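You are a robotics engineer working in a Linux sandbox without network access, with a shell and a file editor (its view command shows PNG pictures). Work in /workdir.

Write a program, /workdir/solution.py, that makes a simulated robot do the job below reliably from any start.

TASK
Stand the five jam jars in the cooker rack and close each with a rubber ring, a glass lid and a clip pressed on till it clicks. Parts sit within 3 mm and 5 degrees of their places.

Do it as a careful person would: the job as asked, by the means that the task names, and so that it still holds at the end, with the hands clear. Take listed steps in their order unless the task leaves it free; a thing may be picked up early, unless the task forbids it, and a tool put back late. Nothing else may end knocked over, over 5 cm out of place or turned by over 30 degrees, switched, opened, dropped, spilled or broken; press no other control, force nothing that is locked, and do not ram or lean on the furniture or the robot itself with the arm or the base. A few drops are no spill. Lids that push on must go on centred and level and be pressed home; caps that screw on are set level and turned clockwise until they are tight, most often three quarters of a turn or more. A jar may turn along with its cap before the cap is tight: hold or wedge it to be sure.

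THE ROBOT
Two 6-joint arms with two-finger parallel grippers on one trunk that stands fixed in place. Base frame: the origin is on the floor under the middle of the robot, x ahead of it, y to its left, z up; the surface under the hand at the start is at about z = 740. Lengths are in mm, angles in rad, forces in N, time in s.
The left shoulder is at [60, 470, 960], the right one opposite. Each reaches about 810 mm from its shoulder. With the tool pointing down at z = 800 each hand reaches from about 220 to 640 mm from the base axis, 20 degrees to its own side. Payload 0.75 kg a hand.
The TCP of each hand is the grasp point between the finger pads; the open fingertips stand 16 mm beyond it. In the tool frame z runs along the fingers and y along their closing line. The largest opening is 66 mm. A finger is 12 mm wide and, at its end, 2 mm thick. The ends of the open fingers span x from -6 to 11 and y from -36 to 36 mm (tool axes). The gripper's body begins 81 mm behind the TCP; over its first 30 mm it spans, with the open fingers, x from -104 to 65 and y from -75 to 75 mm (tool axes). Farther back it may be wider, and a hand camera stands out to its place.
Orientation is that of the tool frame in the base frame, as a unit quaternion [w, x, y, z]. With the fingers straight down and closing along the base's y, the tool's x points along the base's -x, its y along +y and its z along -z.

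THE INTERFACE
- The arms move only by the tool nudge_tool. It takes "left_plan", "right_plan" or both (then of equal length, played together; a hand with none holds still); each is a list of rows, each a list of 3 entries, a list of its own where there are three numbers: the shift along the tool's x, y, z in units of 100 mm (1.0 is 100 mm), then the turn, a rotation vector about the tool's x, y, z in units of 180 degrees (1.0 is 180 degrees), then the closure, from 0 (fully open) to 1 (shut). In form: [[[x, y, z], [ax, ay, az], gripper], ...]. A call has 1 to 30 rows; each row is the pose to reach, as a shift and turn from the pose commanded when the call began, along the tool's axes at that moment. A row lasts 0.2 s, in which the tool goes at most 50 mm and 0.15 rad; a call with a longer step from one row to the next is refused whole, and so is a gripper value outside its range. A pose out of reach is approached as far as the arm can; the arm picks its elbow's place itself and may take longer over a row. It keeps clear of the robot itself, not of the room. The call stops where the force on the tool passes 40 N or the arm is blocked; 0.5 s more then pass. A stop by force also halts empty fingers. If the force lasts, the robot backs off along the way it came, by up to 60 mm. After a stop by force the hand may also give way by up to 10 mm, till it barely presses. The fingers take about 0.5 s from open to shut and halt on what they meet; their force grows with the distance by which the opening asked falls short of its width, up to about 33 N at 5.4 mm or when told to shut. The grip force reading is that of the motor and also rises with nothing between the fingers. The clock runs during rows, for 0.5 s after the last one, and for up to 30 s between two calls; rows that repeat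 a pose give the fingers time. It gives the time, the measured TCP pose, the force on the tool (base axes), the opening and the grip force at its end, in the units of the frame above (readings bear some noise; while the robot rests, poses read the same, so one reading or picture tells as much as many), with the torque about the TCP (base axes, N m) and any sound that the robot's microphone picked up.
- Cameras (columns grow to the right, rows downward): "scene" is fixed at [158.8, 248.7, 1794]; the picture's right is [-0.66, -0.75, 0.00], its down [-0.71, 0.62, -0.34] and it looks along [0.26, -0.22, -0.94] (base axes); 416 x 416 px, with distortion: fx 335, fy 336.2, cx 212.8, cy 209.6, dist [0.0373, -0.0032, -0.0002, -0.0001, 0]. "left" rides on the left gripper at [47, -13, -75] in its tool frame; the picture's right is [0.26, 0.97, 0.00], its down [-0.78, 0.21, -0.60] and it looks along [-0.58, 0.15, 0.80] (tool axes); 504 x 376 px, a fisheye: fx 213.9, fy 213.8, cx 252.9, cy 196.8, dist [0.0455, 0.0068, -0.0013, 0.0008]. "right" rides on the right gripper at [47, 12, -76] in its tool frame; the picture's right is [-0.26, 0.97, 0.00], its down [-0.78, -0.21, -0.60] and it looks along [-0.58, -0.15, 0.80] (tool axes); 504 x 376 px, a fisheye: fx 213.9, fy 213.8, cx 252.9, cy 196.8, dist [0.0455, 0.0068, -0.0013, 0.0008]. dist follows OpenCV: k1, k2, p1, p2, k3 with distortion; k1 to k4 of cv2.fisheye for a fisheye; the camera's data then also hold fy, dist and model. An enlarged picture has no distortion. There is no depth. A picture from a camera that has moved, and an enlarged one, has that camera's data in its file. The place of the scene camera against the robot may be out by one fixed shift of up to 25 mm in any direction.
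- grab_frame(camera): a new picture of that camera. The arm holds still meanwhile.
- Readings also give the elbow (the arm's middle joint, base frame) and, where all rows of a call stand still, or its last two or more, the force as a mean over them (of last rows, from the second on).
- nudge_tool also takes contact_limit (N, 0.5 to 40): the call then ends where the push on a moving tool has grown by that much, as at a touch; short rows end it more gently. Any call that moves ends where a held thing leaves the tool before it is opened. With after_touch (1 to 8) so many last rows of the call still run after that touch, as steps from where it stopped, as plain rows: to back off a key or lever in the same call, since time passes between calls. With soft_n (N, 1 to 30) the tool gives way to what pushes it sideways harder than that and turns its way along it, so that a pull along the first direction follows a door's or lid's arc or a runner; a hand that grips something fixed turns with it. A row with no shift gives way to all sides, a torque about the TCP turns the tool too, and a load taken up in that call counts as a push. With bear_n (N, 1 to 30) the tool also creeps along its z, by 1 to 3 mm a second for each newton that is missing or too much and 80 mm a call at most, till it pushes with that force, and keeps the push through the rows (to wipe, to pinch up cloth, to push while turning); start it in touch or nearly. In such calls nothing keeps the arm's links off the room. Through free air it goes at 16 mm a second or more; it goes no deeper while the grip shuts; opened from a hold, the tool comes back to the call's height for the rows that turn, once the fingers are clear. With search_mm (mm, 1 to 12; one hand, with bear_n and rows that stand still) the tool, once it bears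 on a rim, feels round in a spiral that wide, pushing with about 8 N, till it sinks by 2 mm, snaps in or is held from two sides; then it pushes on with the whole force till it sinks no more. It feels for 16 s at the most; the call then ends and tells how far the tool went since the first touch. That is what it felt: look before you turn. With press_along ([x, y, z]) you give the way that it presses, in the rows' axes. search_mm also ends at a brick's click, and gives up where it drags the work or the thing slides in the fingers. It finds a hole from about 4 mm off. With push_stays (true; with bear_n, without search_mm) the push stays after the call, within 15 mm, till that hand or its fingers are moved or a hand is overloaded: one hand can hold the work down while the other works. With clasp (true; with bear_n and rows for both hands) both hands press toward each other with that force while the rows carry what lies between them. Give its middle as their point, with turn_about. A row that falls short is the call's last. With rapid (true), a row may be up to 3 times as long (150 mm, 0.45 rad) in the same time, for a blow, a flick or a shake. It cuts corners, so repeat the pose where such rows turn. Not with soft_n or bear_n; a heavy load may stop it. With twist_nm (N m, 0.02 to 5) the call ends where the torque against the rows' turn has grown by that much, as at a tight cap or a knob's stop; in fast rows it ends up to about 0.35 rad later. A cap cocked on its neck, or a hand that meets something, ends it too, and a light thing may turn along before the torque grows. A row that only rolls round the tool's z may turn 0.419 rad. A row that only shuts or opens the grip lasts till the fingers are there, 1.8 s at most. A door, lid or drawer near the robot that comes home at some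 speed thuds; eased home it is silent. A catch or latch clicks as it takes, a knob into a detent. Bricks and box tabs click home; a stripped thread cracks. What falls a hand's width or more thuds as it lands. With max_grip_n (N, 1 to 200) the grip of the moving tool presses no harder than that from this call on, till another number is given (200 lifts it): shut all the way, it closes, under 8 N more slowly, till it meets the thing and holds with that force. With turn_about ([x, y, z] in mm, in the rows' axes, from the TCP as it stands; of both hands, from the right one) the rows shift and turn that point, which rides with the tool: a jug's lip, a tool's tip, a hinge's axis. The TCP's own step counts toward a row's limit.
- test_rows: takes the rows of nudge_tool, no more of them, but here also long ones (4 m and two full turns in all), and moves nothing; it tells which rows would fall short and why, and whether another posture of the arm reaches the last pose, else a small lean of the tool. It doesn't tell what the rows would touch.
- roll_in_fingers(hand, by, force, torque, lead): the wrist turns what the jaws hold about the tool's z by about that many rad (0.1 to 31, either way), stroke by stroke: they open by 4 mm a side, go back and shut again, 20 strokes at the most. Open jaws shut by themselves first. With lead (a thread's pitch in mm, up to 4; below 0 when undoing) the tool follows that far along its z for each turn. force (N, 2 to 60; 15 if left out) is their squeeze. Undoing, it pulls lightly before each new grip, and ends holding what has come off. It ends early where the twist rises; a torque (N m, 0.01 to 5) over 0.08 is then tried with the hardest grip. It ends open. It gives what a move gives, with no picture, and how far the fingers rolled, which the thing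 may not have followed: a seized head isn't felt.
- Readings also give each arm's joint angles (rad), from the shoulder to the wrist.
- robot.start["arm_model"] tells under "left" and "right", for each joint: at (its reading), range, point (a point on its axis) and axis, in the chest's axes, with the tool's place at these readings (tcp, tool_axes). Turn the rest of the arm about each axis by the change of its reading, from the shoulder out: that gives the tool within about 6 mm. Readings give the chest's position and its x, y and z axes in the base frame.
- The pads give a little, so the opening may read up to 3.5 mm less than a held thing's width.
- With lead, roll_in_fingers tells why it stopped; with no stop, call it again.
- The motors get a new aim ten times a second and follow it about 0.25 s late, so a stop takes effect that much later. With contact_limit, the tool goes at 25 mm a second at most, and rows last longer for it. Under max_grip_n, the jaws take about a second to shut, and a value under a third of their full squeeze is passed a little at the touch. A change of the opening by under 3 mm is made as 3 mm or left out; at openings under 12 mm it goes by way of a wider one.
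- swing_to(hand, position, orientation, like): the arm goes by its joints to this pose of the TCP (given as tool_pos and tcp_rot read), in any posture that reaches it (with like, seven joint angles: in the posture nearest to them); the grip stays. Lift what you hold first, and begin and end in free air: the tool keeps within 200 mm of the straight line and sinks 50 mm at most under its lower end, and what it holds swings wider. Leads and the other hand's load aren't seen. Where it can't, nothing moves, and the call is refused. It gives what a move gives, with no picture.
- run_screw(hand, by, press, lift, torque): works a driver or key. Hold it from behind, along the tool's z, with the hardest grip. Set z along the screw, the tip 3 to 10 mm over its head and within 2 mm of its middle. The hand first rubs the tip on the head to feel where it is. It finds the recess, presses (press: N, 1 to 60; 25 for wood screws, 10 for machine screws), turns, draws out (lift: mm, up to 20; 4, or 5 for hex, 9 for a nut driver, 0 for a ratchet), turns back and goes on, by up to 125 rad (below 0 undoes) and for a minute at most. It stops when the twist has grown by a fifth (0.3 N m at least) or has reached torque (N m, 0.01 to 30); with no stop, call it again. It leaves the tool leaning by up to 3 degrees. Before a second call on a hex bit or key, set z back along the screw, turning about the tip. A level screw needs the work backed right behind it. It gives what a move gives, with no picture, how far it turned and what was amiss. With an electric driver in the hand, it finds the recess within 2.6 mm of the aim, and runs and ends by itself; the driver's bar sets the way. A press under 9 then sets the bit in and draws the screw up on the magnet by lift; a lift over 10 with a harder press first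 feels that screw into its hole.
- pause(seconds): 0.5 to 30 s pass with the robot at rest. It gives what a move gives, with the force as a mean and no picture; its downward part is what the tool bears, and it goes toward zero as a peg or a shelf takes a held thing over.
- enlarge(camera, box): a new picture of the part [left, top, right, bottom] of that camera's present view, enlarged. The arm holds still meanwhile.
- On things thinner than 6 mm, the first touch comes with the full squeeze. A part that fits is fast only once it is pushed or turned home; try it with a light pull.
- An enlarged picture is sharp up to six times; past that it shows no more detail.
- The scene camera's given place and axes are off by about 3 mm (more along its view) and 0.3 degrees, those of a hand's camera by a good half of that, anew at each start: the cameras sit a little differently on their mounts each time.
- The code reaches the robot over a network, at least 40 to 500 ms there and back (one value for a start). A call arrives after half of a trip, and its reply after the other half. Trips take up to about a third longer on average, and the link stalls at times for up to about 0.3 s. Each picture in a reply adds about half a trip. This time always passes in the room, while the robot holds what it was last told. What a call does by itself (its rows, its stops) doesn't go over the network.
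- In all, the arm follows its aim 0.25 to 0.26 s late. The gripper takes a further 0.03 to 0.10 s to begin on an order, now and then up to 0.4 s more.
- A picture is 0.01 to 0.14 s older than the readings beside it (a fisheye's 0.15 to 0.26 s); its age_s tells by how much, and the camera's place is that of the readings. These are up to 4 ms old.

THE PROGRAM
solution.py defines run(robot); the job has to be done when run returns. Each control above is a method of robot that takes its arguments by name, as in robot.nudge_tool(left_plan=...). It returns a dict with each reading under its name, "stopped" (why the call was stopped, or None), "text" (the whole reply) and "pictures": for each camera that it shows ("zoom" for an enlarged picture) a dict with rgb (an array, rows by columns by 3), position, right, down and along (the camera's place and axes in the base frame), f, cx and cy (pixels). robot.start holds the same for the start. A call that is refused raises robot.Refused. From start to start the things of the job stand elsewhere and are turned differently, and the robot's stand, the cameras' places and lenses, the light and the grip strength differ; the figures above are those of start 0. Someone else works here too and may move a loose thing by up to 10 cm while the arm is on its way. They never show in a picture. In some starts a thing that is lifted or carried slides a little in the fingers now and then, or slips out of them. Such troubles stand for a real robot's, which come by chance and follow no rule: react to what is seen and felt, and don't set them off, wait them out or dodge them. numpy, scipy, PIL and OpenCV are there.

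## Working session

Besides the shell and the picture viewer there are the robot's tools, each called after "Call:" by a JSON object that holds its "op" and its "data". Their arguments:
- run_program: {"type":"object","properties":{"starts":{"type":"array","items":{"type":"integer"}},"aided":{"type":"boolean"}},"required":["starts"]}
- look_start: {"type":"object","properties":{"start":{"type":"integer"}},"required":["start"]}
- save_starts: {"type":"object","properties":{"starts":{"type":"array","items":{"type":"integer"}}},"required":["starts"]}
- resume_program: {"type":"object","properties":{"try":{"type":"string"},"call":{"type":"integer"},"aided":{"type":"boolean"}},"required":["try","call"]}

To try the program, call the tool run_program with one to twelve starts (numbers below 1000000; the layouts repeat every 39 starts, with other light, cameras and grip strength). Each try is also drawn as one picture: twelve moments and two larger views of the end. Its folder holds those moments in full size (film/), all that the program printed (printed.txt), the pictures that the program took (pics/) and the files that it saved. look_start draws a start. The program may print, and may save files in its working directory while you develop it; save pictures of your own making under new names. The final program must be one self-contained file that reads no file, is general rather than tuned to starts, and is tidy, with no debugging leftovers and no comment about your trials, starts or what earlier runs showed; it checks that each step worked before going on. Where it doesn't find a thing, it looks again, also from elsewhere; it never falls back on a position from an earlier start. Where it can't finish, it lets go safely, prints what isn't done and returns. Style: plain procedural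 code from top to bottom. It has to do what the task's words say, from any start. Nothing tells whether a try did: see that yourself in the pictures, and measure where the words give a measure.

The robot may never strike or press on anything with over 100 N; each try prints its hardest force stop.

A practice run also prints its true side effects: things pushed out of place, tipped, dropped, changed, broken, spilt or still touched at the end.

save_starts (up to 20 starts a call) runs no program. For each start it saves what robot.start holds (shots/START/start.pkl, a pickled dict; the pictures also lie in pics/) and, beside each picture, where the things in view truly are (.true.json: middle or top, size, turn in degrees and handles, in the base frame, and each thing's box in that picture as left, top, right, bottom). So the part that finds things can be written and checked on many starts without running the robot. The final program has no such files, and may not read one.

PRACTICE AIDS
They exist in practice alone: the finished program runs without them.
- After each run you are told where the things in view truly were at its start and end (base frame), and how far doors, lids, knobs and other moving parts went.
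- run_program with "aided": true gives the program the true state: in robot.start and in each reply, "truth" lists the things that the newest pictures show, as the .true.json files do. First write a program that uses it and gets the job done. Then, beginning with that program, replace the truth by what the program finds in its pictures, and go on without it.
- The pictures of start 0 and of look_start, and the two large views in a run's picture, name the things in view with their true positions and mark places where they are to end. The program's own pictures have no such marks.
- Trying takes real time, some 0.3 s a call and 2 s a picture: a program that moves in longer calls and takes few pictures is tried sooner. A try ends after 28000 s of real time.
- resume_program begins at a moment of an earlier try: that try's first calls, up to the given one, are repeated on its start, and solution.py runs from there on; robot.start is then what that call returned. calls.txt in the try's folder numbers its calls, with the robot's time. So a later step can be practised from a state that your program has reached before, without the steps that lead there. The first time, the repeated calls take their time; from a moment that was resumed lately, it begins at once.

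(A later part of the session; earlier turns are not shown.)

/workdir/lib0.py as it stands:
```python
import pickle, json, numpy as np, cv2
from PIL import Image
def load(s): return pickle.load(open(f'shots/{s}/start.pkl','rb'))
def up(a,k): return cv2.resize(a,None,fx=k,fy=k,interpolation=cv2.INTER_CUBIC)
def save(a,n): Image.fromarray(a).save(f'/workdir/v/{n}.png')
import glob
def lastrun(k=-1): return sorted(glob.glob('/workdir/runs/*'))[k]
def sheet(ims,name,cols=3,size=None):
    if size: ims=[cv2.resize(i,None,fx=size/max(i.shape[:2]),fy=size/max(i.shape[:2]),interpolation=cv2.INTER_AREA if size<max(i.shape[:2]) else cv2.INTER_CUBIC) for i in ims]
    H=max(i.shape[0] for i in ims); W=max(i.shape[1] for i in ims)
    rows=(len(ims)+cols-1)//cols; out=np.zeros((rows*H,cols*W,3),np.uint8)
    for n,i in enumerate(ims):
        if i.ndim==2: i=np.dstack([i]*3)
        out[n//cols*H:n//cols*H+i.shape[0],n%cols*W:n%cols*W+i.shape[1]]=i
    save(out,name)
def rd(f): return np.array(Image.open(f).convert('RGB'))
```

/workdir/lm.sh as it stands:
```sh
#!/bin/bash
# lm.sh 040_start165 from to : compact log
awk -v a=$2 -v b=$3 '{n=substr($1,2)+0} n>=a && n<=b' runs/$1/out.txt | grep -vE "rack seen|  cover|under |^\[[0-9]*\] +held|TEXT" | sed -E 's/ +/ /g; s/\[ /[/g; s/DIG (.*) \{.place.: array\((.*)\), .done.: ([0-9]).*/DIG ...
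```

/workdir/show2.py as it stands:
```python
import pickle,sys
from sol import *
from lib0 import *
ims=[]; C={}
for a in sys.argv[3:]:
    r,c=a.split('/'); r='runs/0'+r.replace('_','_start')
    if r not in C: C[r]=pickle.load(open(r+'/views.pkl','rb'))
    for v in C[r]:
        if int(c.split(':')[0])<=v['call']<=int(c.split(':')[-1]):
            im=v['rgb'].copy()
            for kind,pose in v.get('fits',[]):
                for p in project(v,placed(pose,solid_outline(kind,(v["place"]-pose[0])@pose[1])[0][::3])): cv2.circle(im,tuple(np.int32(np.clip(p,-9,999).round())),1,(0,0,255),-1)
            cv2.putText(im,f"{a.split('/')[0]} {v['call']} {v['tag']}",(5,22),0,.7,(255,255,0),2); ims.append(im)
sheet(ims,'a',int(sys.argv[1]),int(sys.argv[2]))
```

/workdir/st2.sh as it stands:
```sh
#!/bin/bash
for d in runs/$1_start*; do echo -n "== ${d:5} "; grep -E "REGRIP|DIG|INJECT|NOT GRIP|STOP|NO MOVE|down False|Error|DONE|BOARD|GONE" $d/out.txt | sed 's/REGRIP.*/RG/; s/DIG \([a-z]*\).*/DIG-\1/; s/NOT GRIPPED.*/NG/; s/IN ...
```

Call:
{"op": "run_program", "data": {"starts": [352,353,355,356,358,359,361,362,363,365]}}

```text
start 352: the program ran to its end; ended at 1152 s after 822 calls; force stops 0; side effects: none; picture: runs/058_start352/film.png
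truly, at the start (base frame, mm): cooker rack middle [514.0, -61.0, 761.0], turned 180.0 degrees; jam jar middle [466.0, 303.0, 773.0], turned 131.0 degrees; rubber ring middle [587.0, -242.0, 761.0], turned -66.0 degrees; glass lid middle [377.0, -224.0, 745.0], turned -100.0 degrees; jam jar middle [553.0, 202.0, 773.0], turned -1.0 degrees; rubber ring middle [593.0, -324.0, 761.0], turned -121.0 degrees; glass lid middle [428.0, -300.0, 745.0], turned -90.0 degrees; jam jar middle [538.0, 426.0, 773.0], turned 166.0 degrees; rubber ring middle [599.0, -413.0, 761.0], turned -81.0 degrees; glass lid middle [400.0, -421.0, 745.0], turned -74.0 degrees; jam jar middle [324.0, 123.0, 773.0], turned 61.0 degrees; rubber ring middle [512.0, -292.0, 761.0], turned -46.0 degrees; glass lid middle [271.0, -198.0, 745.0], turned 56.0 degrees; jam jar middle [368.0, 249.0, 773.0], turned 90.0 degrees; rubber ring middle [517.0, -374.0, 761.0], turned -101.0 degrees; glass lid middle [311.0, -433.0, 745.0], turned -8.0 degrees
truly, at the end (base frame, mm): cooker rack middle [514.0, -61.0, 761.0], turned 180.0 degrees; jam jar middle [443.0, -86.0, 781.0], turned -11.0 degrees; rubber ring middle [559.0, -2.0, 809.0], turned -59.0 degrees; glass lid middle [562.0, 0.0, 816.0], turned 152.0 degrees; jam jar middle [515.0, -136.0, 781.0], turned -32.0 degrees; rubber ring middle [584.0, -85.0, 809.0], turned -49.0 degrees; glass lid middle [471.0, -1.0, 816.0], turned 1.0 degrees; jam jar middle [471.0, -1.0, 781.0], turned 77.0 degrees; rubber ring middle [439.0, -88.0, 809.0], turned -67.0 degrees; glass lid middle [516.0, -136.0, 816.0], turned 167.0 degrees; jam jar middle [587.0, -83.0, 781.0], turned 15.0 degrees; rubber ring middle [516.0, -139.0, 809.0], turned 1.0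 degrees; glass lid middle [587.0, -82.0, 816.0], turned -49.0 degrees; jam jar middle [561.0, 0.0, 781.0], turned -30.0 degrees; rubber ring middle [469.0, -4.0, 809.0], turned -25.0 degrees; glass lid middle [442.0, -86.0, 816.0], turned -114.0 degrees

start 353: the program ran to its end; ended at 1222 s after 850 calls; force stops 0; side effects: none; picture: runs/058_start353/film.png
truly, at the start (base frame, mm): cooker rack middle [516.0, 39.0, 761.0], turned -94.0 degrees; jam jar middle [330.0, 211.0, 773.0], turned 106.0 degrees; rubber ring middle [571.0, -211.0, 761.0], turned -71.0 degrees; glass lid middle [305.0, 40.0, 745.0], turned 139.0 degrees; jam jar middle [461.0, 489.0, 773.0], turned -172.0 degrees; rubber ring middle [571.0, -293.0, 761.0], turned -126.0 degrees; glass lid middle [388.0, -186.0, 745.0], turned 83.0 degrees; jam jar middle [560.0, 451.0, 773.0], turned 30.0 degrees; rubber ring middle [570.0, -382.0, 761.0], turned -86.0 degrees; glass lid middle [310.0, -388.0, 745.0], turned 131.0 degrees; jam jar middle [420.0, 290.0, 773.0], turned 50.0 degrees; rubber ring middle [493.0, -254.0, 761.0], turned -51.0 degrees; glass lid middle [301.0, -131.0, 745.0], turned 46.0 degrees; jam jar middle [571.0, 280.0, 773.0], turned -44.0 degrees; rubber ring middle [491.0, -337.0, 761.0], turned -106.0 degrees; glass lid middle [323.0, -292.0, 745.0], turned 149.0 degrees
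truly, at the end (base frame, mm): cooker rack middle [516.0, 39.0, 761.0], turned -94.0 degrees; jam jar middle [460.0, 86.0, 781.0], turned -178.0 degrees; rubber ring middle [548.0, 113.0, 809.0], turned 166.0 degrees; glass lid middle [547.0, 110.0, 816.0], turned -131.0 degrees; jam jar middle [546.0, 109.0, 781.0], turned 98.0 degrees; rubber ring middle [590.0, 31.0, 809.0], turned -59.0 degrees; glass lid middle [460.0, 87.0, 816.0], turned -156.0 degrees; jam jar middle [454.0, -3.0, 781.0], turned 1.0 degrees; rubber ring middle [536.0, -39.0, 809.0], turned -16.0 degrees; glass lid middle [454.0, -4.0, 816.0], turned -93.0 degrees; jam jar middle [537.0, -35.0, 781.0], turned 125.0 degrees; rubber ring middle [451.0, -5.0, 809.0], turned -60.0 degrees; glass lid middle [594.0, 33.0, 816.0], turned 74.0 degrees; jam jar middle [594.0, 33.0, 781.0], turned -119.0 degrees; rubber ring middle [458.0, 84.0, 809.0], turned -45.0 degrees; glass lid middle [538.0, -36.0, 816.0], turned -91.0 degrees

start 355: the program ran to its end; ended at 1215 s after 861 calls; force stops 0; side effects: none; picture: runs/058_start355/film.png
truly, at the start (base frame, mm): cooker rack middle [421.0, -34.0, 761.0], turned -91.0 degrees; jam jar middle [532.0, 322.0, 773.0], turned -83.0 degrees; rubber ring middle [546.0, -236.0, 761.0], turned -78.0 degrees; glass lid middle [337.0, -214.0, 745.0], turned -17.0 degrees; jam jar middle [377.0, 153.0, 773.0], turned 150.0 degrees; rubber ring middle [535.0, -318.0, 761.0], turned -133.0 degrees; glass lid middle [340.0, -374.0, 745.0], turned 145.0 degrees; jam jar middle [707.0, 208.0, 773.0], turned -93.0 degrees; rubber ring middle [522.0, -406.0, 761.0], turned -93.0 degrees; glass lid middle [244.0, -325.0, 745.0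], turned 100.0 degrees; jam jar middle [446.0, 311.0, 773.0], turned 64.0 degrees; rubber ring middle [463.0, -269.0, 761.0], turned -58.0 degrees; glass lid middle [231.0, -50.0, 745.0], turned -28.0 degrees; jam jar middle [648.0, 327.0, 773.0], turned -87.0 degrees; rubber ring middle [450.0, -350.0, 761.0], turned -113.0 degrees; glass lid middle [254.0, -176.0, 745.0], turned -9.0 degrees
truly, at the end (base frame, mm): cooker rack middle [421.0, -34.0, 761.0], turned -91.0 degrees; jam jar middle [358.0, -80.0, 781.0], turned -162.0 degrees; rubber ring middle [497.0, -42.0, 809.0], turned -28.0 degrees; glass lid middle [360.0, 9.0, 816.0], turned 73.0 degrees; jam jar middle [498.0, -38.0, 781.0], turned 8.0 degrees; rubber ring middle [446.0, 34.0, 809.0], turned -43.0 degrees; glass lid middle [498.0, -38.0, 816.0], turned -49.0 degrees; jam jar middle [361.0, 9.0, 781.0], turned 154.0 degrees; rubber ring middle [355.0, -82.0, 809.0], turned -68.0 degrees; glass lid middle [358.0, -81.0, 816.0], turned -98.0 degrees; jam jar middle [448.0, 36.0, 781.0], turned -28.0 degrees; rubber ring middle [448.0, -108.0, 809.0], turned 49.0 degrees; glass lid middle [448.0, 37.0, 816.0], turned 91.0 degrees; jam jar middle [445.0, -105.0, 781.0], turned -177.0 degrees; rubber ring middle [357.0, 9.0, 809.0], turned -80.0 degrees; glass lid middle [446.0, -105.0, 816.0], turned -158.0 degrees

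start 356: the program ran to its end; ended at 1500 s after 1088 calls; force stops 0; side effects: none; picture: runs/058_start356/film.png
truly, at the start (base frame, mm): cooker rack middle [492.0, -68.0, 761.0], turned -94.0 degrees; jam jar middle [526.0, 172.0, 773.0], turned 116.0 degrees; rubber ring middle [594.0, -294.0, 761.0], turned -70.0 degrees; glass lid middle [428.0, -264.0, 745.0], turned -90.0 degrees; jam jar middle [698.0, 369.0, 773.0], turned -19.0 degrees; rubber ring middle [594.0, -377.0, 761.0], turned -125.0 degrees; glass lid middle [306.0, -128.0, 745.0], turned 84.0 degrees; jam jar middle [689.0, 156.0, 773.0], turned 17.0 degrees; rubber ring middle [593.0, -465.0, 761.0], turned -85.0 degrees; glass lid middle [412.0, -454.0, 745.0], turned 58.0 degrees; jam jar middle [386.0, 336.0, 773.0], turned 22.0 degrees; rubber ring middle [515.0, -338.0, 761.0], turned -50.0 degrees; glass lid middle [323.0, -273.0, 745.0], turned -101.0 degrees; jam jar middle [560.0, 296.0, 773.0], turned 77.0 degrees; rubber ring middle [514.0, -421.0, 761.0], turned -105.0 degrees; glass lid middle [407.0, -363.0, 745.0], turned -74.0 degrees
truly, at the end (base frame, mm): cooker rack middle [492.0, -68.0, 761.0], turned -95.0 degrees; jam jar middle [510.0, -139.0, 781.0], turned 52.0 degrees; rubber ring middle [520.0, -1.0, 809.0], turned -31.0 degrees; glass lid middle [435.0, -21.0, 816.0], turned 59.0 degrees; jam jar middle [429.0, -107.0, 781.0], turned -65.0 degrees; rubber ring middle [567.0, -75.0, 809.0], turned -87.0 degrees; glass lid middle [521.0, 2.0, 816.0], turned 116.0 degrees; jam jar middle [434.0, -21.0, 781.0], turned 47.0 degrees; rubber ring middle [425.0, -108.0, 809.0], turned 93.0 degrees; glass lid middle [511.0, -139.0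, 816.0], turned -171.0 degrees; jam jar middle [521.0, 2.0, 781.0], turned 113.0 degrees; rubber ring middle [510.0, -142.0, 809.0], turned -17.0 degrees; glass lid middle [429.0, -107.0, 816.0], turned 4.0 degrees; jam jar middle [570.0, -74.0, 781.0], turned 20.0 degrees; rubber ring middle [431.0, -21.0, 809.0], turned -80.0 degrees; glass lid middle [571.0, -75.0, 816.0], turned 65.0 degrees

start 358: the program ran to its end; ended at 1300 s after 902 calls; force stops 0; side effects: none; picture: runs/058_start358/film.png
truly, at the start (base frame, mm): cooker rack middle [484.0, 69.0, 761.0], turned -91.0 degrees; jam jar middle [487.0, 504.0, 773.0], turned -136.0 degrees; rubber ring middle [590.0, -125.0, 761.0], turned -71.0 degrees; glass lid middle [352.0, -337.0, 745.0], turned 89.0 degrees; jam jar middle [579.0, 509.0, 773.0], turned -7.0 degrees; rubber ring middle [590.0, -207.0, 761.0], turned -126.0 degrees; glass lid middle [407.0, -181.0, 745.0], turned 5.0 degrees; jam jar middle [519.0, 273.0, 773.0], turned -53.0 degrees; rubber ring middle [589.0, -296.0, 761.0], turned -86.0 degrees; glass lid middle [428.0, -286.0, 745.0], turned -90.0 degrees; jam jar middle [379.0, 371.0, 773.0], turned 74.0 degrees; rubber ring middle [512.0, -168.0, 761.0], turned -51.0 degrees; glass lid middle [319.0, -111.0, 745.0], turned 104.0 degrees; jam jar middle [786.0, 411.0, 773.0], turned -175.0 degrees; rubber ring middle [510.0, -251.0, 761.0], turned -106.0 degrees; glass lid middle [316.0, -241.0, 745.0], turned -41.0 degrees
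truly, at the end (base frame, mm): cooker rack middle [484.0, 69.0, 761.0], turned -91.0 degrees; jam jar middle [424.0, 26.0, 781.0], turned -107.0 degrees; rubber ring middle [512.0, 143.0, 809.0], turned -179.0 degrees; glass lid middle [424.0, 25.0, 816.0], turned -1.0 degrees; jam jar middle [562.0, 66.0, 781.0], turned -38.0 degrees; rubber ring middle [424.0, 112.0, 809.0], turned -28.0 degrees; glass lid middle [563.0, 66.0, 816.0], turned 109.0 degrees; jam jar middle [509.0, -5.0, 781.0], turned -24.0 degrees; rubber ring middle [507.0, -9.0, 809.0], turned -33.0 degrees; glass lid middle [509.0, -5.0, 816.0], turned 165.0 degrees; jam jar middle [511.0, 139.0, 781.0], turned 150.0 degrees; rubber ring middle [421.0, 22.0, 809.0], turned -42.0 degrees; glass lid middle [510.0, 138.0, 816.0], turned 151.0 degrees; jam jar middle [426.0, 115.0, 781.0], turned -175.0 degrees; rubber ring middle [559.0, 63.0, 809.0], turned -47.0 degrees; glass lid middle [426.0, 116.0, 816.0], turned -129.0 degrees

start 359: the program ran to its end; ended at 1349 s after 855 calls; force stops 0; side effects: none; picture: runs/058_start359/film.png
truly, at the start (base frame, mm): cooker rack middle [543.0, -19.0, 761.0], turned -96.0 degrees; jam jar middle [770.0, 285.0, 773.0], turned -126.0 degrees; rubber ring middle [647.0, -231.0, 761.0], turned -71.0 degrees; glass lid middle [352.0, -22.0, 745.0], turned 11.0 degrees; jam jar middle [535.0, 171.0, 773.0], turned -47.0 degrees; rubber ring middle [647.0, -314.0, 761.0], turned -126.0 degrees; glass lid middle [473.0, -234.0, 745.0], turned 111.0 degrees; jam jar middle [670.0, 210.0, 773.0], turned -92.0 degrees; rubber ring middle [645.0, -402.0, 761.0], turned -86.0 degrees; glass lid middle [464.0, -358.0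, 745.0], turned -89.0 degrees; jam jar middle [637.0, 312.0, 773.0], turned 171.0 degrees; rubber ring middle [569.0, -275.0, 761.0], turned -51.0 degrees; glass lid middle [371.0, -283.0, 745.0], turned -41.0 degrees; jam jar middle [313.0, 66.0, 773.0], turned -53.0 degrees; rubber ring middle [567.0, -357.0, 761.0], turned -106.0 degrees; glass lid middle [373.0, -421.0, 745.0], turned -130.0 degrees
truly, at the end (base frame, mm): cooker rack middle [543.0, -19.0, 761.0], turned -96.0 degrees; jam jar middle [487.0, 34.0, 781.0], turned -127.0 degrees; rubber ring middle [483.0, 33.0, 809.0], turned -80.0 degrees; glass lid middle [577.0, 48.0, 816.0], turned -3.0 degrees; jam jar middle [576.0, 49.0, 781.0], turned -16.0 degrees; rubber ring middle [617.0, -28.0, 809.0], turned -74.0 degrees; glass lid middle [560.0, -91.0, 816.0], turned 169.0 degrees; jam jar middle [480.0, -59.0, 781.0], turned -121.0 degrees; rubber ring middle [560.0, -96.0, 809.0], turned 3.0 degrees; glass lid middle [486.0, 34.0, 816.0], turned 58.0 degrees; jam jar middle [622.0, -28.0, 781.0], turned -159.0 degrees; rubber ring middle [476.0, -60.0, 809.0], turned -71.0 degrees; glass lid middle [622.0, -27.0, 816.0], turned 74.0 degrees; jam jar middle [560.0, -92.0, 781.0], turned -98.0 degrees; rubber ring middle [574.0, 46.0, 809.0], turned -28.0 degrees; glass lid middle [480.0, -59.0, 816.0], turned 6.0 degrees

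start 361: the program ran to its end; ended at 1355 s after 928 calls; force stops 0; side effects: none; picture: runs/058_start361/film.png
truly, at the start (base frame, mm): cooker rack middle [498.0, 17.0, 761.0], turned -87.0 degrees; jam jar middle [670.0, 394.0, 773.0], turned 12.0 degrees; rubber ring middle [599.0, -179.0, 761.0], turned -66.0 degrees; glass lid middle [418.0, -164.0, 745.0], turned -80.0 degrees; jam jar middle [518.0, 404.0, 773.0], turned 88.0 degrees; rubber ring middle [605.0, -261.0, 761.0], turned -121.0 degrees; glass lid middle [427.0, -282.0, 745.0], turned -114.0 degrees; jam jar middle [489.0, 289.0, 773.0], turned 101.0 degrees; rubber ring middle [611.0, -349.0, 761.0], turned -81.0 degrees; glass lid middle [322.0, -379.0, 745.0], turned 159.0 degrees; jam jar middle [532.0, 484.0, 773.0], turned -82.0 degrees; rubber ring middle [524.0, -228.0, 761.0], turned -46.0 degrees; glass lid middle [310.0, -84.0, 745.0], turned -17.0 degrees; jam jar middle [309.0, 337.0, 773.0], turned 170.0 degrees; rubber ring middle [529.0, -310.0, 761.0], turned -101.0 degrees; glass lid middle [325.0, -231.0, 745.0], turned -115.0 degrees
truly, at the end (base frame, mm): cooker rack middle [498.0, 16.0, 761.0], turned -87.0 degrees; jam jar middle [576.0, 20.0, 781.0], turned -50.0 degrees; rubber ring middle [517.0, 87.0, 809.0], turned -46.0 degrees; glass lid middle [436.0, 56.0, 816.0], turned -4.0 degrees; jam jar middle [441.0, -34.0, 781.0], turned -2.0 degrees; rubber ring middle [574.0, 16.0, 809.0], turned -31.0 degrees; glass lid middle [576.0, 20.0, 816.0], turned 5.0 degrees; jam jar middle [527.0, -54.0, 781.0], turned -43.0 degrees; rubber ring middle [433.0, 53.0, 809.0], turned -60.0 degrees; glass lid middle [440.0, -34.0,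 816.0], turned -66.0 degrees; jam jar middle [520.0, 90.0, 781.0], turned -156.0 degrees; rubber ring middle [526.0, -57.0, 809.0], turned -23.0 degrees; glass lid middle [520.0, 90.0, 816.0], turned 28.0 degrees; jam jar middle [436.0, 56.0, 781.0], turned -85.0 degrees; rubber ring middle [437.0, -36.0, 809.0], turned -61.0 degrees; glass lid middle [528.0, -54.0, 816.0], turned 127.0 degrees

start 362: the program ran to its end; ended at 1262 s after 902 calls; force stops 0; side effects: none; picture: runs/058_start362/film.png
truly, at the start (base frame, mm): cooker rack middle [540.0, -2.0, 761.0], turned -88.0 degrees; jam jar middle [583.0, 411.0, 773.0], turned 17.0 degrees; rubber ring middle [615.0, -186.0, 761.0], turned -69.0 degrees; glass lid middle [353.0, -9.0, 745.0], turned 65.0 degrees; jam jar middle [582.0, 309.0, 773.0], turned -19.0 degrees; rubber ring middle [617.0, -268.0, 761.0], turned -124.0 degrees; glass lid middle [433.0, -176.0, 745.0], turned -94.0 degrees; jam jar middle [622.0, 192.0, 773.0], turned 131.0 degrees; rubber ring middle [617.0, -357.0, 761.0], turned -84.0 degrees; glass lid middle [338.0, -227.0, 745.0], turned -62.0 degrees; jam jar middle [482.0, 429.0, 773.0], turned -25.0 degrees; rubber ring middle [537.0, -231.0, 761.0], turned -49.0 degrees; glass lid middle [374.0, -361.0, 745.0], turned -59.0 degrees; jam jar middle [417.0, 264.0, 773.0], turned 117.0 degrees; rubber ring middle [538.0, -314.0, 761.0], turned -104.0 degrees; glass lid middle [288.0, -104.0, 745.0], turned 77.0 degrees
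truly, at the end (base frame, mm): cooker rack middle [540.0, -2.0, 761.0], turned -88.0 degrees; jam jar middle [564.0, -73.0, 781.0], turned -25.0 degrees; rubber ring middle [483.0, -45.0, 809.0], turned -2.0 degrees; glass lid middle [563.0, 71.0, 816.0], turned 81.0 degrees; jam jar middle [563.0, 70.0, 781.0], turned -34.0 degrees; glass lid middle [481.0, 40.0, 816.0], turned -167.0 degrees; jam jar middle [483.0, -49.0, 781.0], turned 99.0 degrees; rubber ring middle [562.0, 75.0, 809.0], turned -169.0 degrees; glass lid middle [564.0, -73.0, 816.0], turned -166.0 degrees; jam jar middle [480.0, 40.0, 781.0], turned -97.0 degrees; rubber ring middle [477.0, 38.0, 809.0], turned -61.0 degrees; glass lid middle [483.0, -48.0, 816.0], turned -147.0 degrees; jam jar middle [618.0, -1.0, 781.0], turned -17.0 degrees; rubber ring middle [614.0, -2.0, 809.0], turned -66.0 degrees; glass lid middle [618.0, 0.0, 816.0], turned 137.0 degrees; jar clip middle [483.0, -49.0, 815.0], turned 13.0 degrees

start 363: the program ran to its end; ended at 1141 s after 740 calls; force stops 0; side effects: none; picture: runs/058_start363/film.png
truly, at the start (base frame, mm): cooker rack middle [541.0, 15.0, 761.0], turned -91.0 degrees; jam jar middle [764.0, 299.0, 773.0], turned -91.0 degrees; rubber ring middle [648.0, -197.0, 761.0], turned -66.0 degrees; glass lid middle [370.0, -82.0, 745.0], turned -116.0 degrees; jam jar middle [674.0, 291.0, 773.0], turned 18.0 degrees; rubber ring middle [654.0, -279.0, 761.0], turned -121.0 degrees; glass lid middle [475.0, -245.0, 745.0], turned -95.0 degrees; jam jar middle [366.0, 97.0, 773.0], turned 150.0 degrees; rubber ring middle [659.0, -367.0, 761.0], turned -81.0 degrees; glass lid middle [467.0, -331.0, 745.0],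 turned 4.0 degrees; jam jar middle [565.0, 344.0, 773.0], turned -41.0 degrees; rubber ring middle [573.0, -246.0, 761.0], turned -46.0 degrees; glass lid middle [385.0, -197.0, 745.0], turned -4.0 degrees; jam jar middle [425.0, 390.0, 773.0], turned -155.0 degrees; rubber ring middle [577.0, -328.0, 761.0], turned -101.0 degrees; glass lid middle [368.0, -306.0, 745.0], turned -23.0 degrees
truly, at the end (base frame, mm): cooker rack middle [541.0, 15.0, 761.0], turned -91.0 degrees; jam jar middle [568.0, 85.0, 781.0], turned -152.0 degrees; rubber ring middle [647.0, -197.0, 761.0], turned -66.0 degrees; glass lid middle [568.0, 85.0, 816.0], turned -85.0 degrees; jam jar middle [719.0, 336.0, 765.0], turned -8.0 degrees; rubber ring middle [565.0, 82.0, 809.0], turned -46.0 degrees; glass lid middle [481.0, -30.0, 816.0], turned -4.0 degrees; jam jar middle [565.0, -58.0, 781.0], turned 102.0 degrees; rubber ring middle [477.0, -31.0, 809.0], turned -76.0 degrees; glass lid middle [467.0, -331.0, 745.0], turned 4.0 degrees; jam jar middle [481.0, -30.0, 781.0], turned 6.0 degrees; rubber ring middle [564.0, -62.0, 809.0], turned -16.0 degrees; glass lid middle [565.0, -59.0, 816.0], turned -124.0 degrees; jam jar middle [618.0, 14.0, 781.0], turned -78.0 degrees; rubber ring middle [615.0, 12.0, 809.0], turned -62.0 degrees; glass lid middle [618.0, 14.0, 816.0], turned -20.0 degrees
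Not done: the place near x 481, y 58 lacks its jar, ring, lid, clip.

start 365: the program ran to its end; ended at 1603 s after 852 calls; force stops 0; side effects: none; picture: runs/058_start365/film.png
truly, at the start (base frame, mm): cooker rack middle [470.0, -30.0, 761.0], turned -90.0 degrees; jam jar middle [694.0, 210.0, 773.0], turned 96.0 degrees; rubber ring middle [593.0, -239.0, 761.0], turned -64.0 degrees; glass lid middle [316.0, -361.0, 745.0], turned -162.0 degrees; jam jar middle [591.0, 414.0, 773.0], turned 96.0 degrees; rubber ring middle [602.0, -321.0, 761.0], turned -119.0 degrees; glass lid middle [429.0, -258.0, 745.0], turned -91.0 degrees; jam jar middle [395.0, 335.0, 773.0], turned 144.0 degrees; rubber ring middle [611.0, -409.0, 761.0], turned -79.0 degrees; glass lid middle [428.0, -386.0, 745.0], turned -86.0 degrees; jam jar middle [566.0, 244.0, 773.0], turned 176.0 degrees; rubber ring middle [520.0, -292.0, 761.0], turned -44.0 degrees; glass lid middle [316.0, -453.0, 745.0], turned 78.0 degrees; jam jar middle [408.0, 237.0, 773.0], turned 43.0 degrees; rubber ring middle [528.0, -374.0, 761.0], turned -99.0 degrees; glass lid middle [319.0, -222.0, 745.0], turned 147.0 degrees
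truly, at the end (base frame, mm): cooker rack middle [470.0, -30.0, 761.0], turned -90.0 degrees; jam jar middle [410.0, 17.0, 781.0], turned 82.0 degrees; rubber ring middle [494.0, 39.0, 809.0], turned -35.0 degrees; glass lid middle [496.0, -103.0, 816.0], turned 78.0 degrees; jam jar middle [496.0, 42.0, 781.0], turned 67.0 degrees; rubber ring middle [543.0, -34.0, 809.0], turned -81.0 degrees; glass lid middle [496.0, 43.0, 816.0], turned -180.0 degrees; jam jar middle [496.0, -103.0, 781.0], turned -141.0 degrees; glass lid middle [411.0, 17.0, 816.0], turned 49.0 degrees; jam jar middle [410.0, -76.0, 781.0], turned 154.0 degrees; rubber ring middle [498.0, -106.0, 809.0], turned 25.0 degrees; glass lid middle [410.0, -77.0, 816.0], turned 4.0 degrees; jam jar middle [547.0, -32.0, 781.0], turned 115.0 degrees; rubber ring middle [406.0, 16.0, 809.0], turned -78.0 degrees; glass lid middle [548.0, -33.0, 816.0], turned 44.0 degrees; jar clip middle [496.0, -103.0, 815.0], turned 56.0 degrees
```

```bash
cd /workdir; ./st2.sh 058 | grep -v '^$' | cut -c1-220 | head -30; ./lm.sh 058_start363 130 330 150 | head -70
```

```text
== 058_start352 693:SLIP 821:DONE [4, 4, 4, 4, 4] 
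== 058_start353 849:DONE [4, 4, 4, 4, 4] 
== 058_start355 861:DONE [4, 4, 4, 4, 4] 
== 058_start356 258:SLIP 481:SLIP 481:DF 499:DIG-ring 1086:DONE [4, 4, 4, 4, 4] 
== 058_start358 255:NG 374:DF 545:NG 901:DONE [4, 4, 4, 4, 4] 
== 058_start359 855:DONE [4, 4, 4, 4, 4] 
== 058_start361 375:NG 928:DONE [4, 4, 4, 4, 4] 
== 058_start362 376:NG 902:DONE [4, 4, 4, 4, 4] 
== 058_start363 217:SLIP 235:NG 304:NM-jar 312:NM-jar 723:NM-jar 731:NM-jar 740:DONE [4, 4, 0, 4, 4] 
== 058_start365 770:SLIP 851:DONE [4, 4, 4, 4, 4] 
[135] missing [0, 0, 0, 0] {'centre': array([543. , 13.2, 748. ]), 'yaw': np.float64(-1.5707963267948966)}
[135] kept state
[135] kept state
[135] MOVE jar right 32 66 0.34 [366. 92.7 740. ] -> [566.5 -59.1 748. ] seat
[139] upset jar 0.0 [2.3 2.4 5.9] deg [-3.4 1.7 0.1]
[139] sight jar 0.0 [3.2 5.1 7.2] deg [-19.7 17.6 -0.9]
[146] sight jar 0.79 [-6.2 13.4 -0.4] deg [0. 0. 0.]
[149] MOVE jar right 32 66 0.48 [373.7 4.1 739.6] -> [566.5 -59.1 748. ] seat
[155] sight jar 0.81 [0.3 0.3 0.9] deg [0. 0. 0.]
[161] grip jar 54.7 miss [0.2 -0.2 -2.5] F [-0.3 -1.1 1.9] 54.7
[172] down True miss [-1.4 -1.5 0.9] F [-4.2 -3.8 1.6] 54.7
[175] sight jar 0.85 [-0.9 -1.7 -0.4] deg [0. 0. -45.]
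[175] MOVE jar left 43 66 1.96 [421.8 386.6 740. ] -> [619. 13.2 748. ] seat
[182] sight jar 0.82 [-1.1 0.5 0.2] deg [0. 0. 0.]
[188] grip jar 55.1 miss [0.2 0.3 -0.4] F [-3.1 -0.3 2.2] 55.1
[201] down True miss [-0.6 -0.4 1.5] F [-7.7 5.5 0.8] 54.7
[204] sight jar 0.85 [0.1 -1.1 0.4] deg [0. 0. 0.]
[204] MOVE jar left 32 66 0.37 [671.7 291.3 740. ] -> [481.5 -31.5 748. ] seat
[209] sight jar 0.81 [-0.6 0.8 0.4] deg [0. 0. 0.]
[215] grip jar 54.7 miss [-0.9 0.3 -1.9] F [-5.6 1.5 1.7] 54.7
[217] STOP stopped in row 6 (left hand): the held thing left the tool; the commanded pose is now the measured one
[217] PUT FAILED 0.0
[222] upset jar 0.74 [-20.3 -25.3 22.7] deg [-38.3 77. 43. ]
[225] MOVE jar left 83 66 5.6 [686.8 318.8 762.7] -> [370. 20. 740.] relay
[229] upset jar 0.85 [1.2 0.1 -1. ] deg [0.7 -0.6 0.5]
[235] NOT GRIPPED [4.5 -1. 5.7] F [2.3 -1. 0.9]
[241] MOVE jar left 83 66 5.22 [688. 318.8 761.7] -> [370. 20. 740.] relay
[245] upset jar 0.82 [7.3 -6.1 0. ] deg [-0.6 0.6 -2.8]
[249] MOVE jar left 32 66 0.94 [561.6 342.5 740. ] -> [481.5 -31.5 748. ] seat
[253] sight jar 0.77 [-0.9 0.2 0.4] deg [0. 0. 0.]
[259] grip jar 55.1 miss [-0.4 -0.5 0.8] F [-1.4 0.5 2.3] 55.1
[274] down True miss [0.4 -0.2 1.7] F [0.5 -0.3 1.3] 54.7
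[277] sight jar 0.85 [0.5 -1.3 -0.2] deg [0. 0. 45.]
[277] MOVE jar left 43 66 3.77 [762.8 302. 740. ] -> [566.5 85.5 748. ] seat
[282] sight jar 0.78 [-1.2 -0.3 0.9] deg [0. 0. 0.]
[288] grip jar 55.1 miss [1.7 -0.5 1.9] F [-3.6 1.3 0.3] 55.1
[301] down True miss [-0.6 -1.1 1. ] F [-1.9 1. 0.6] 55.1
[304] sight jar 0.86 [-0.9 -0.8 0.2] deg [0. 0. -60.]
[304] NO MOVE jar [array([695.4, 312.7, 761.8])]
[309] upset jar 0.76 [-19.2 -24.2 23.5] deg [-36.5 77.8 40.8]
[312] NO MOVE jar [array([694.2, 312.5, 763.5])]
[316] upset jar 0.75 [-19.9 -25.9 23. ] deg [-36.6 77.9 40.9]
[319] MOVE ring right 43 32 6.11 [588.3 -329.1 760. ] -> [618.9 12.2 808. ] seat
[325] sight ring 1.05 [1. -0.2 -0.3] deg [0. 0. 0.]
```

```bash
cd /workdir && python3 show2.py 4 400 58_363/220:250 58_363/305:318 >/dev/null; cat t45.py | head -30; ls runs/058_start363
```

```text
# planner only: whole job with perfect execution, with the rack shifted and turned
import sys,time
from sol import *
from t14 import state
np.set_printoptions(precision=0,suppress=True,linewidth=200)
for d in sys.argv[2:]:
    state('runs/'+d); rng=np.random.default_rng(int(sys.argv[1])); t=time.time()
    if int(sys.argv[1]):
        RACK['centre']=RACK['centre']+np.r_[rng.uniform(-10,25),rng.uniform(-25,25),0]; RACK['yaw']+=rng.uniform(-.35,.35)
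        for s,p in zip(STACKS,on_rack(SOCKETS)): s['place']=p
    out=[]
    def do(m):
        forget(m['part']); end=m['end'] if m['kind']=='clip' or m['kind']=='ring' else (m['end'][0],np.eye(3)); out.append(f"{m['kind'][0]}{'' if m['stack'] else '~'}{m['cost']:.0f}"); return end
    for part in PARTS[:]:
        m=plan_move([part],STACKS[0],directly=False) if in_the_racks_lee(part) else None
        if m: remember(m['kind'],do(m),2)
    while un:=[s for s in STACKS if s['done']<4 and s['tries']<9]:
        s=min(un,key=precedence); kind=KINDS[s['done']]; here=[p for p in parts_at(s) if p['kind']==kind]
        if here:
            forget(here[0]); s.update(done=s['done']+1,tries=0)
            if kind=='ring': s['tab']=heading(here[0]['pose'][1][:,0])
            continue
        s['tries']+=1; m=plan_move([p for p in PARTS if p['kind']==kind],s)
        if m is None: out.append('NOMOVE'); s['tries']=9
        else: remember(kind,do(m),2)
    print(d,RACK['centre'][:2],[s['done'] for s in STACKS],' '.join(out),round(time.time()-t),flush=True)
calls.txt
end_740.pkl
film
film.png
log.pkl
out.txt
pics
printed.txt
solution.py
state_135.pkl
views.pkl
```

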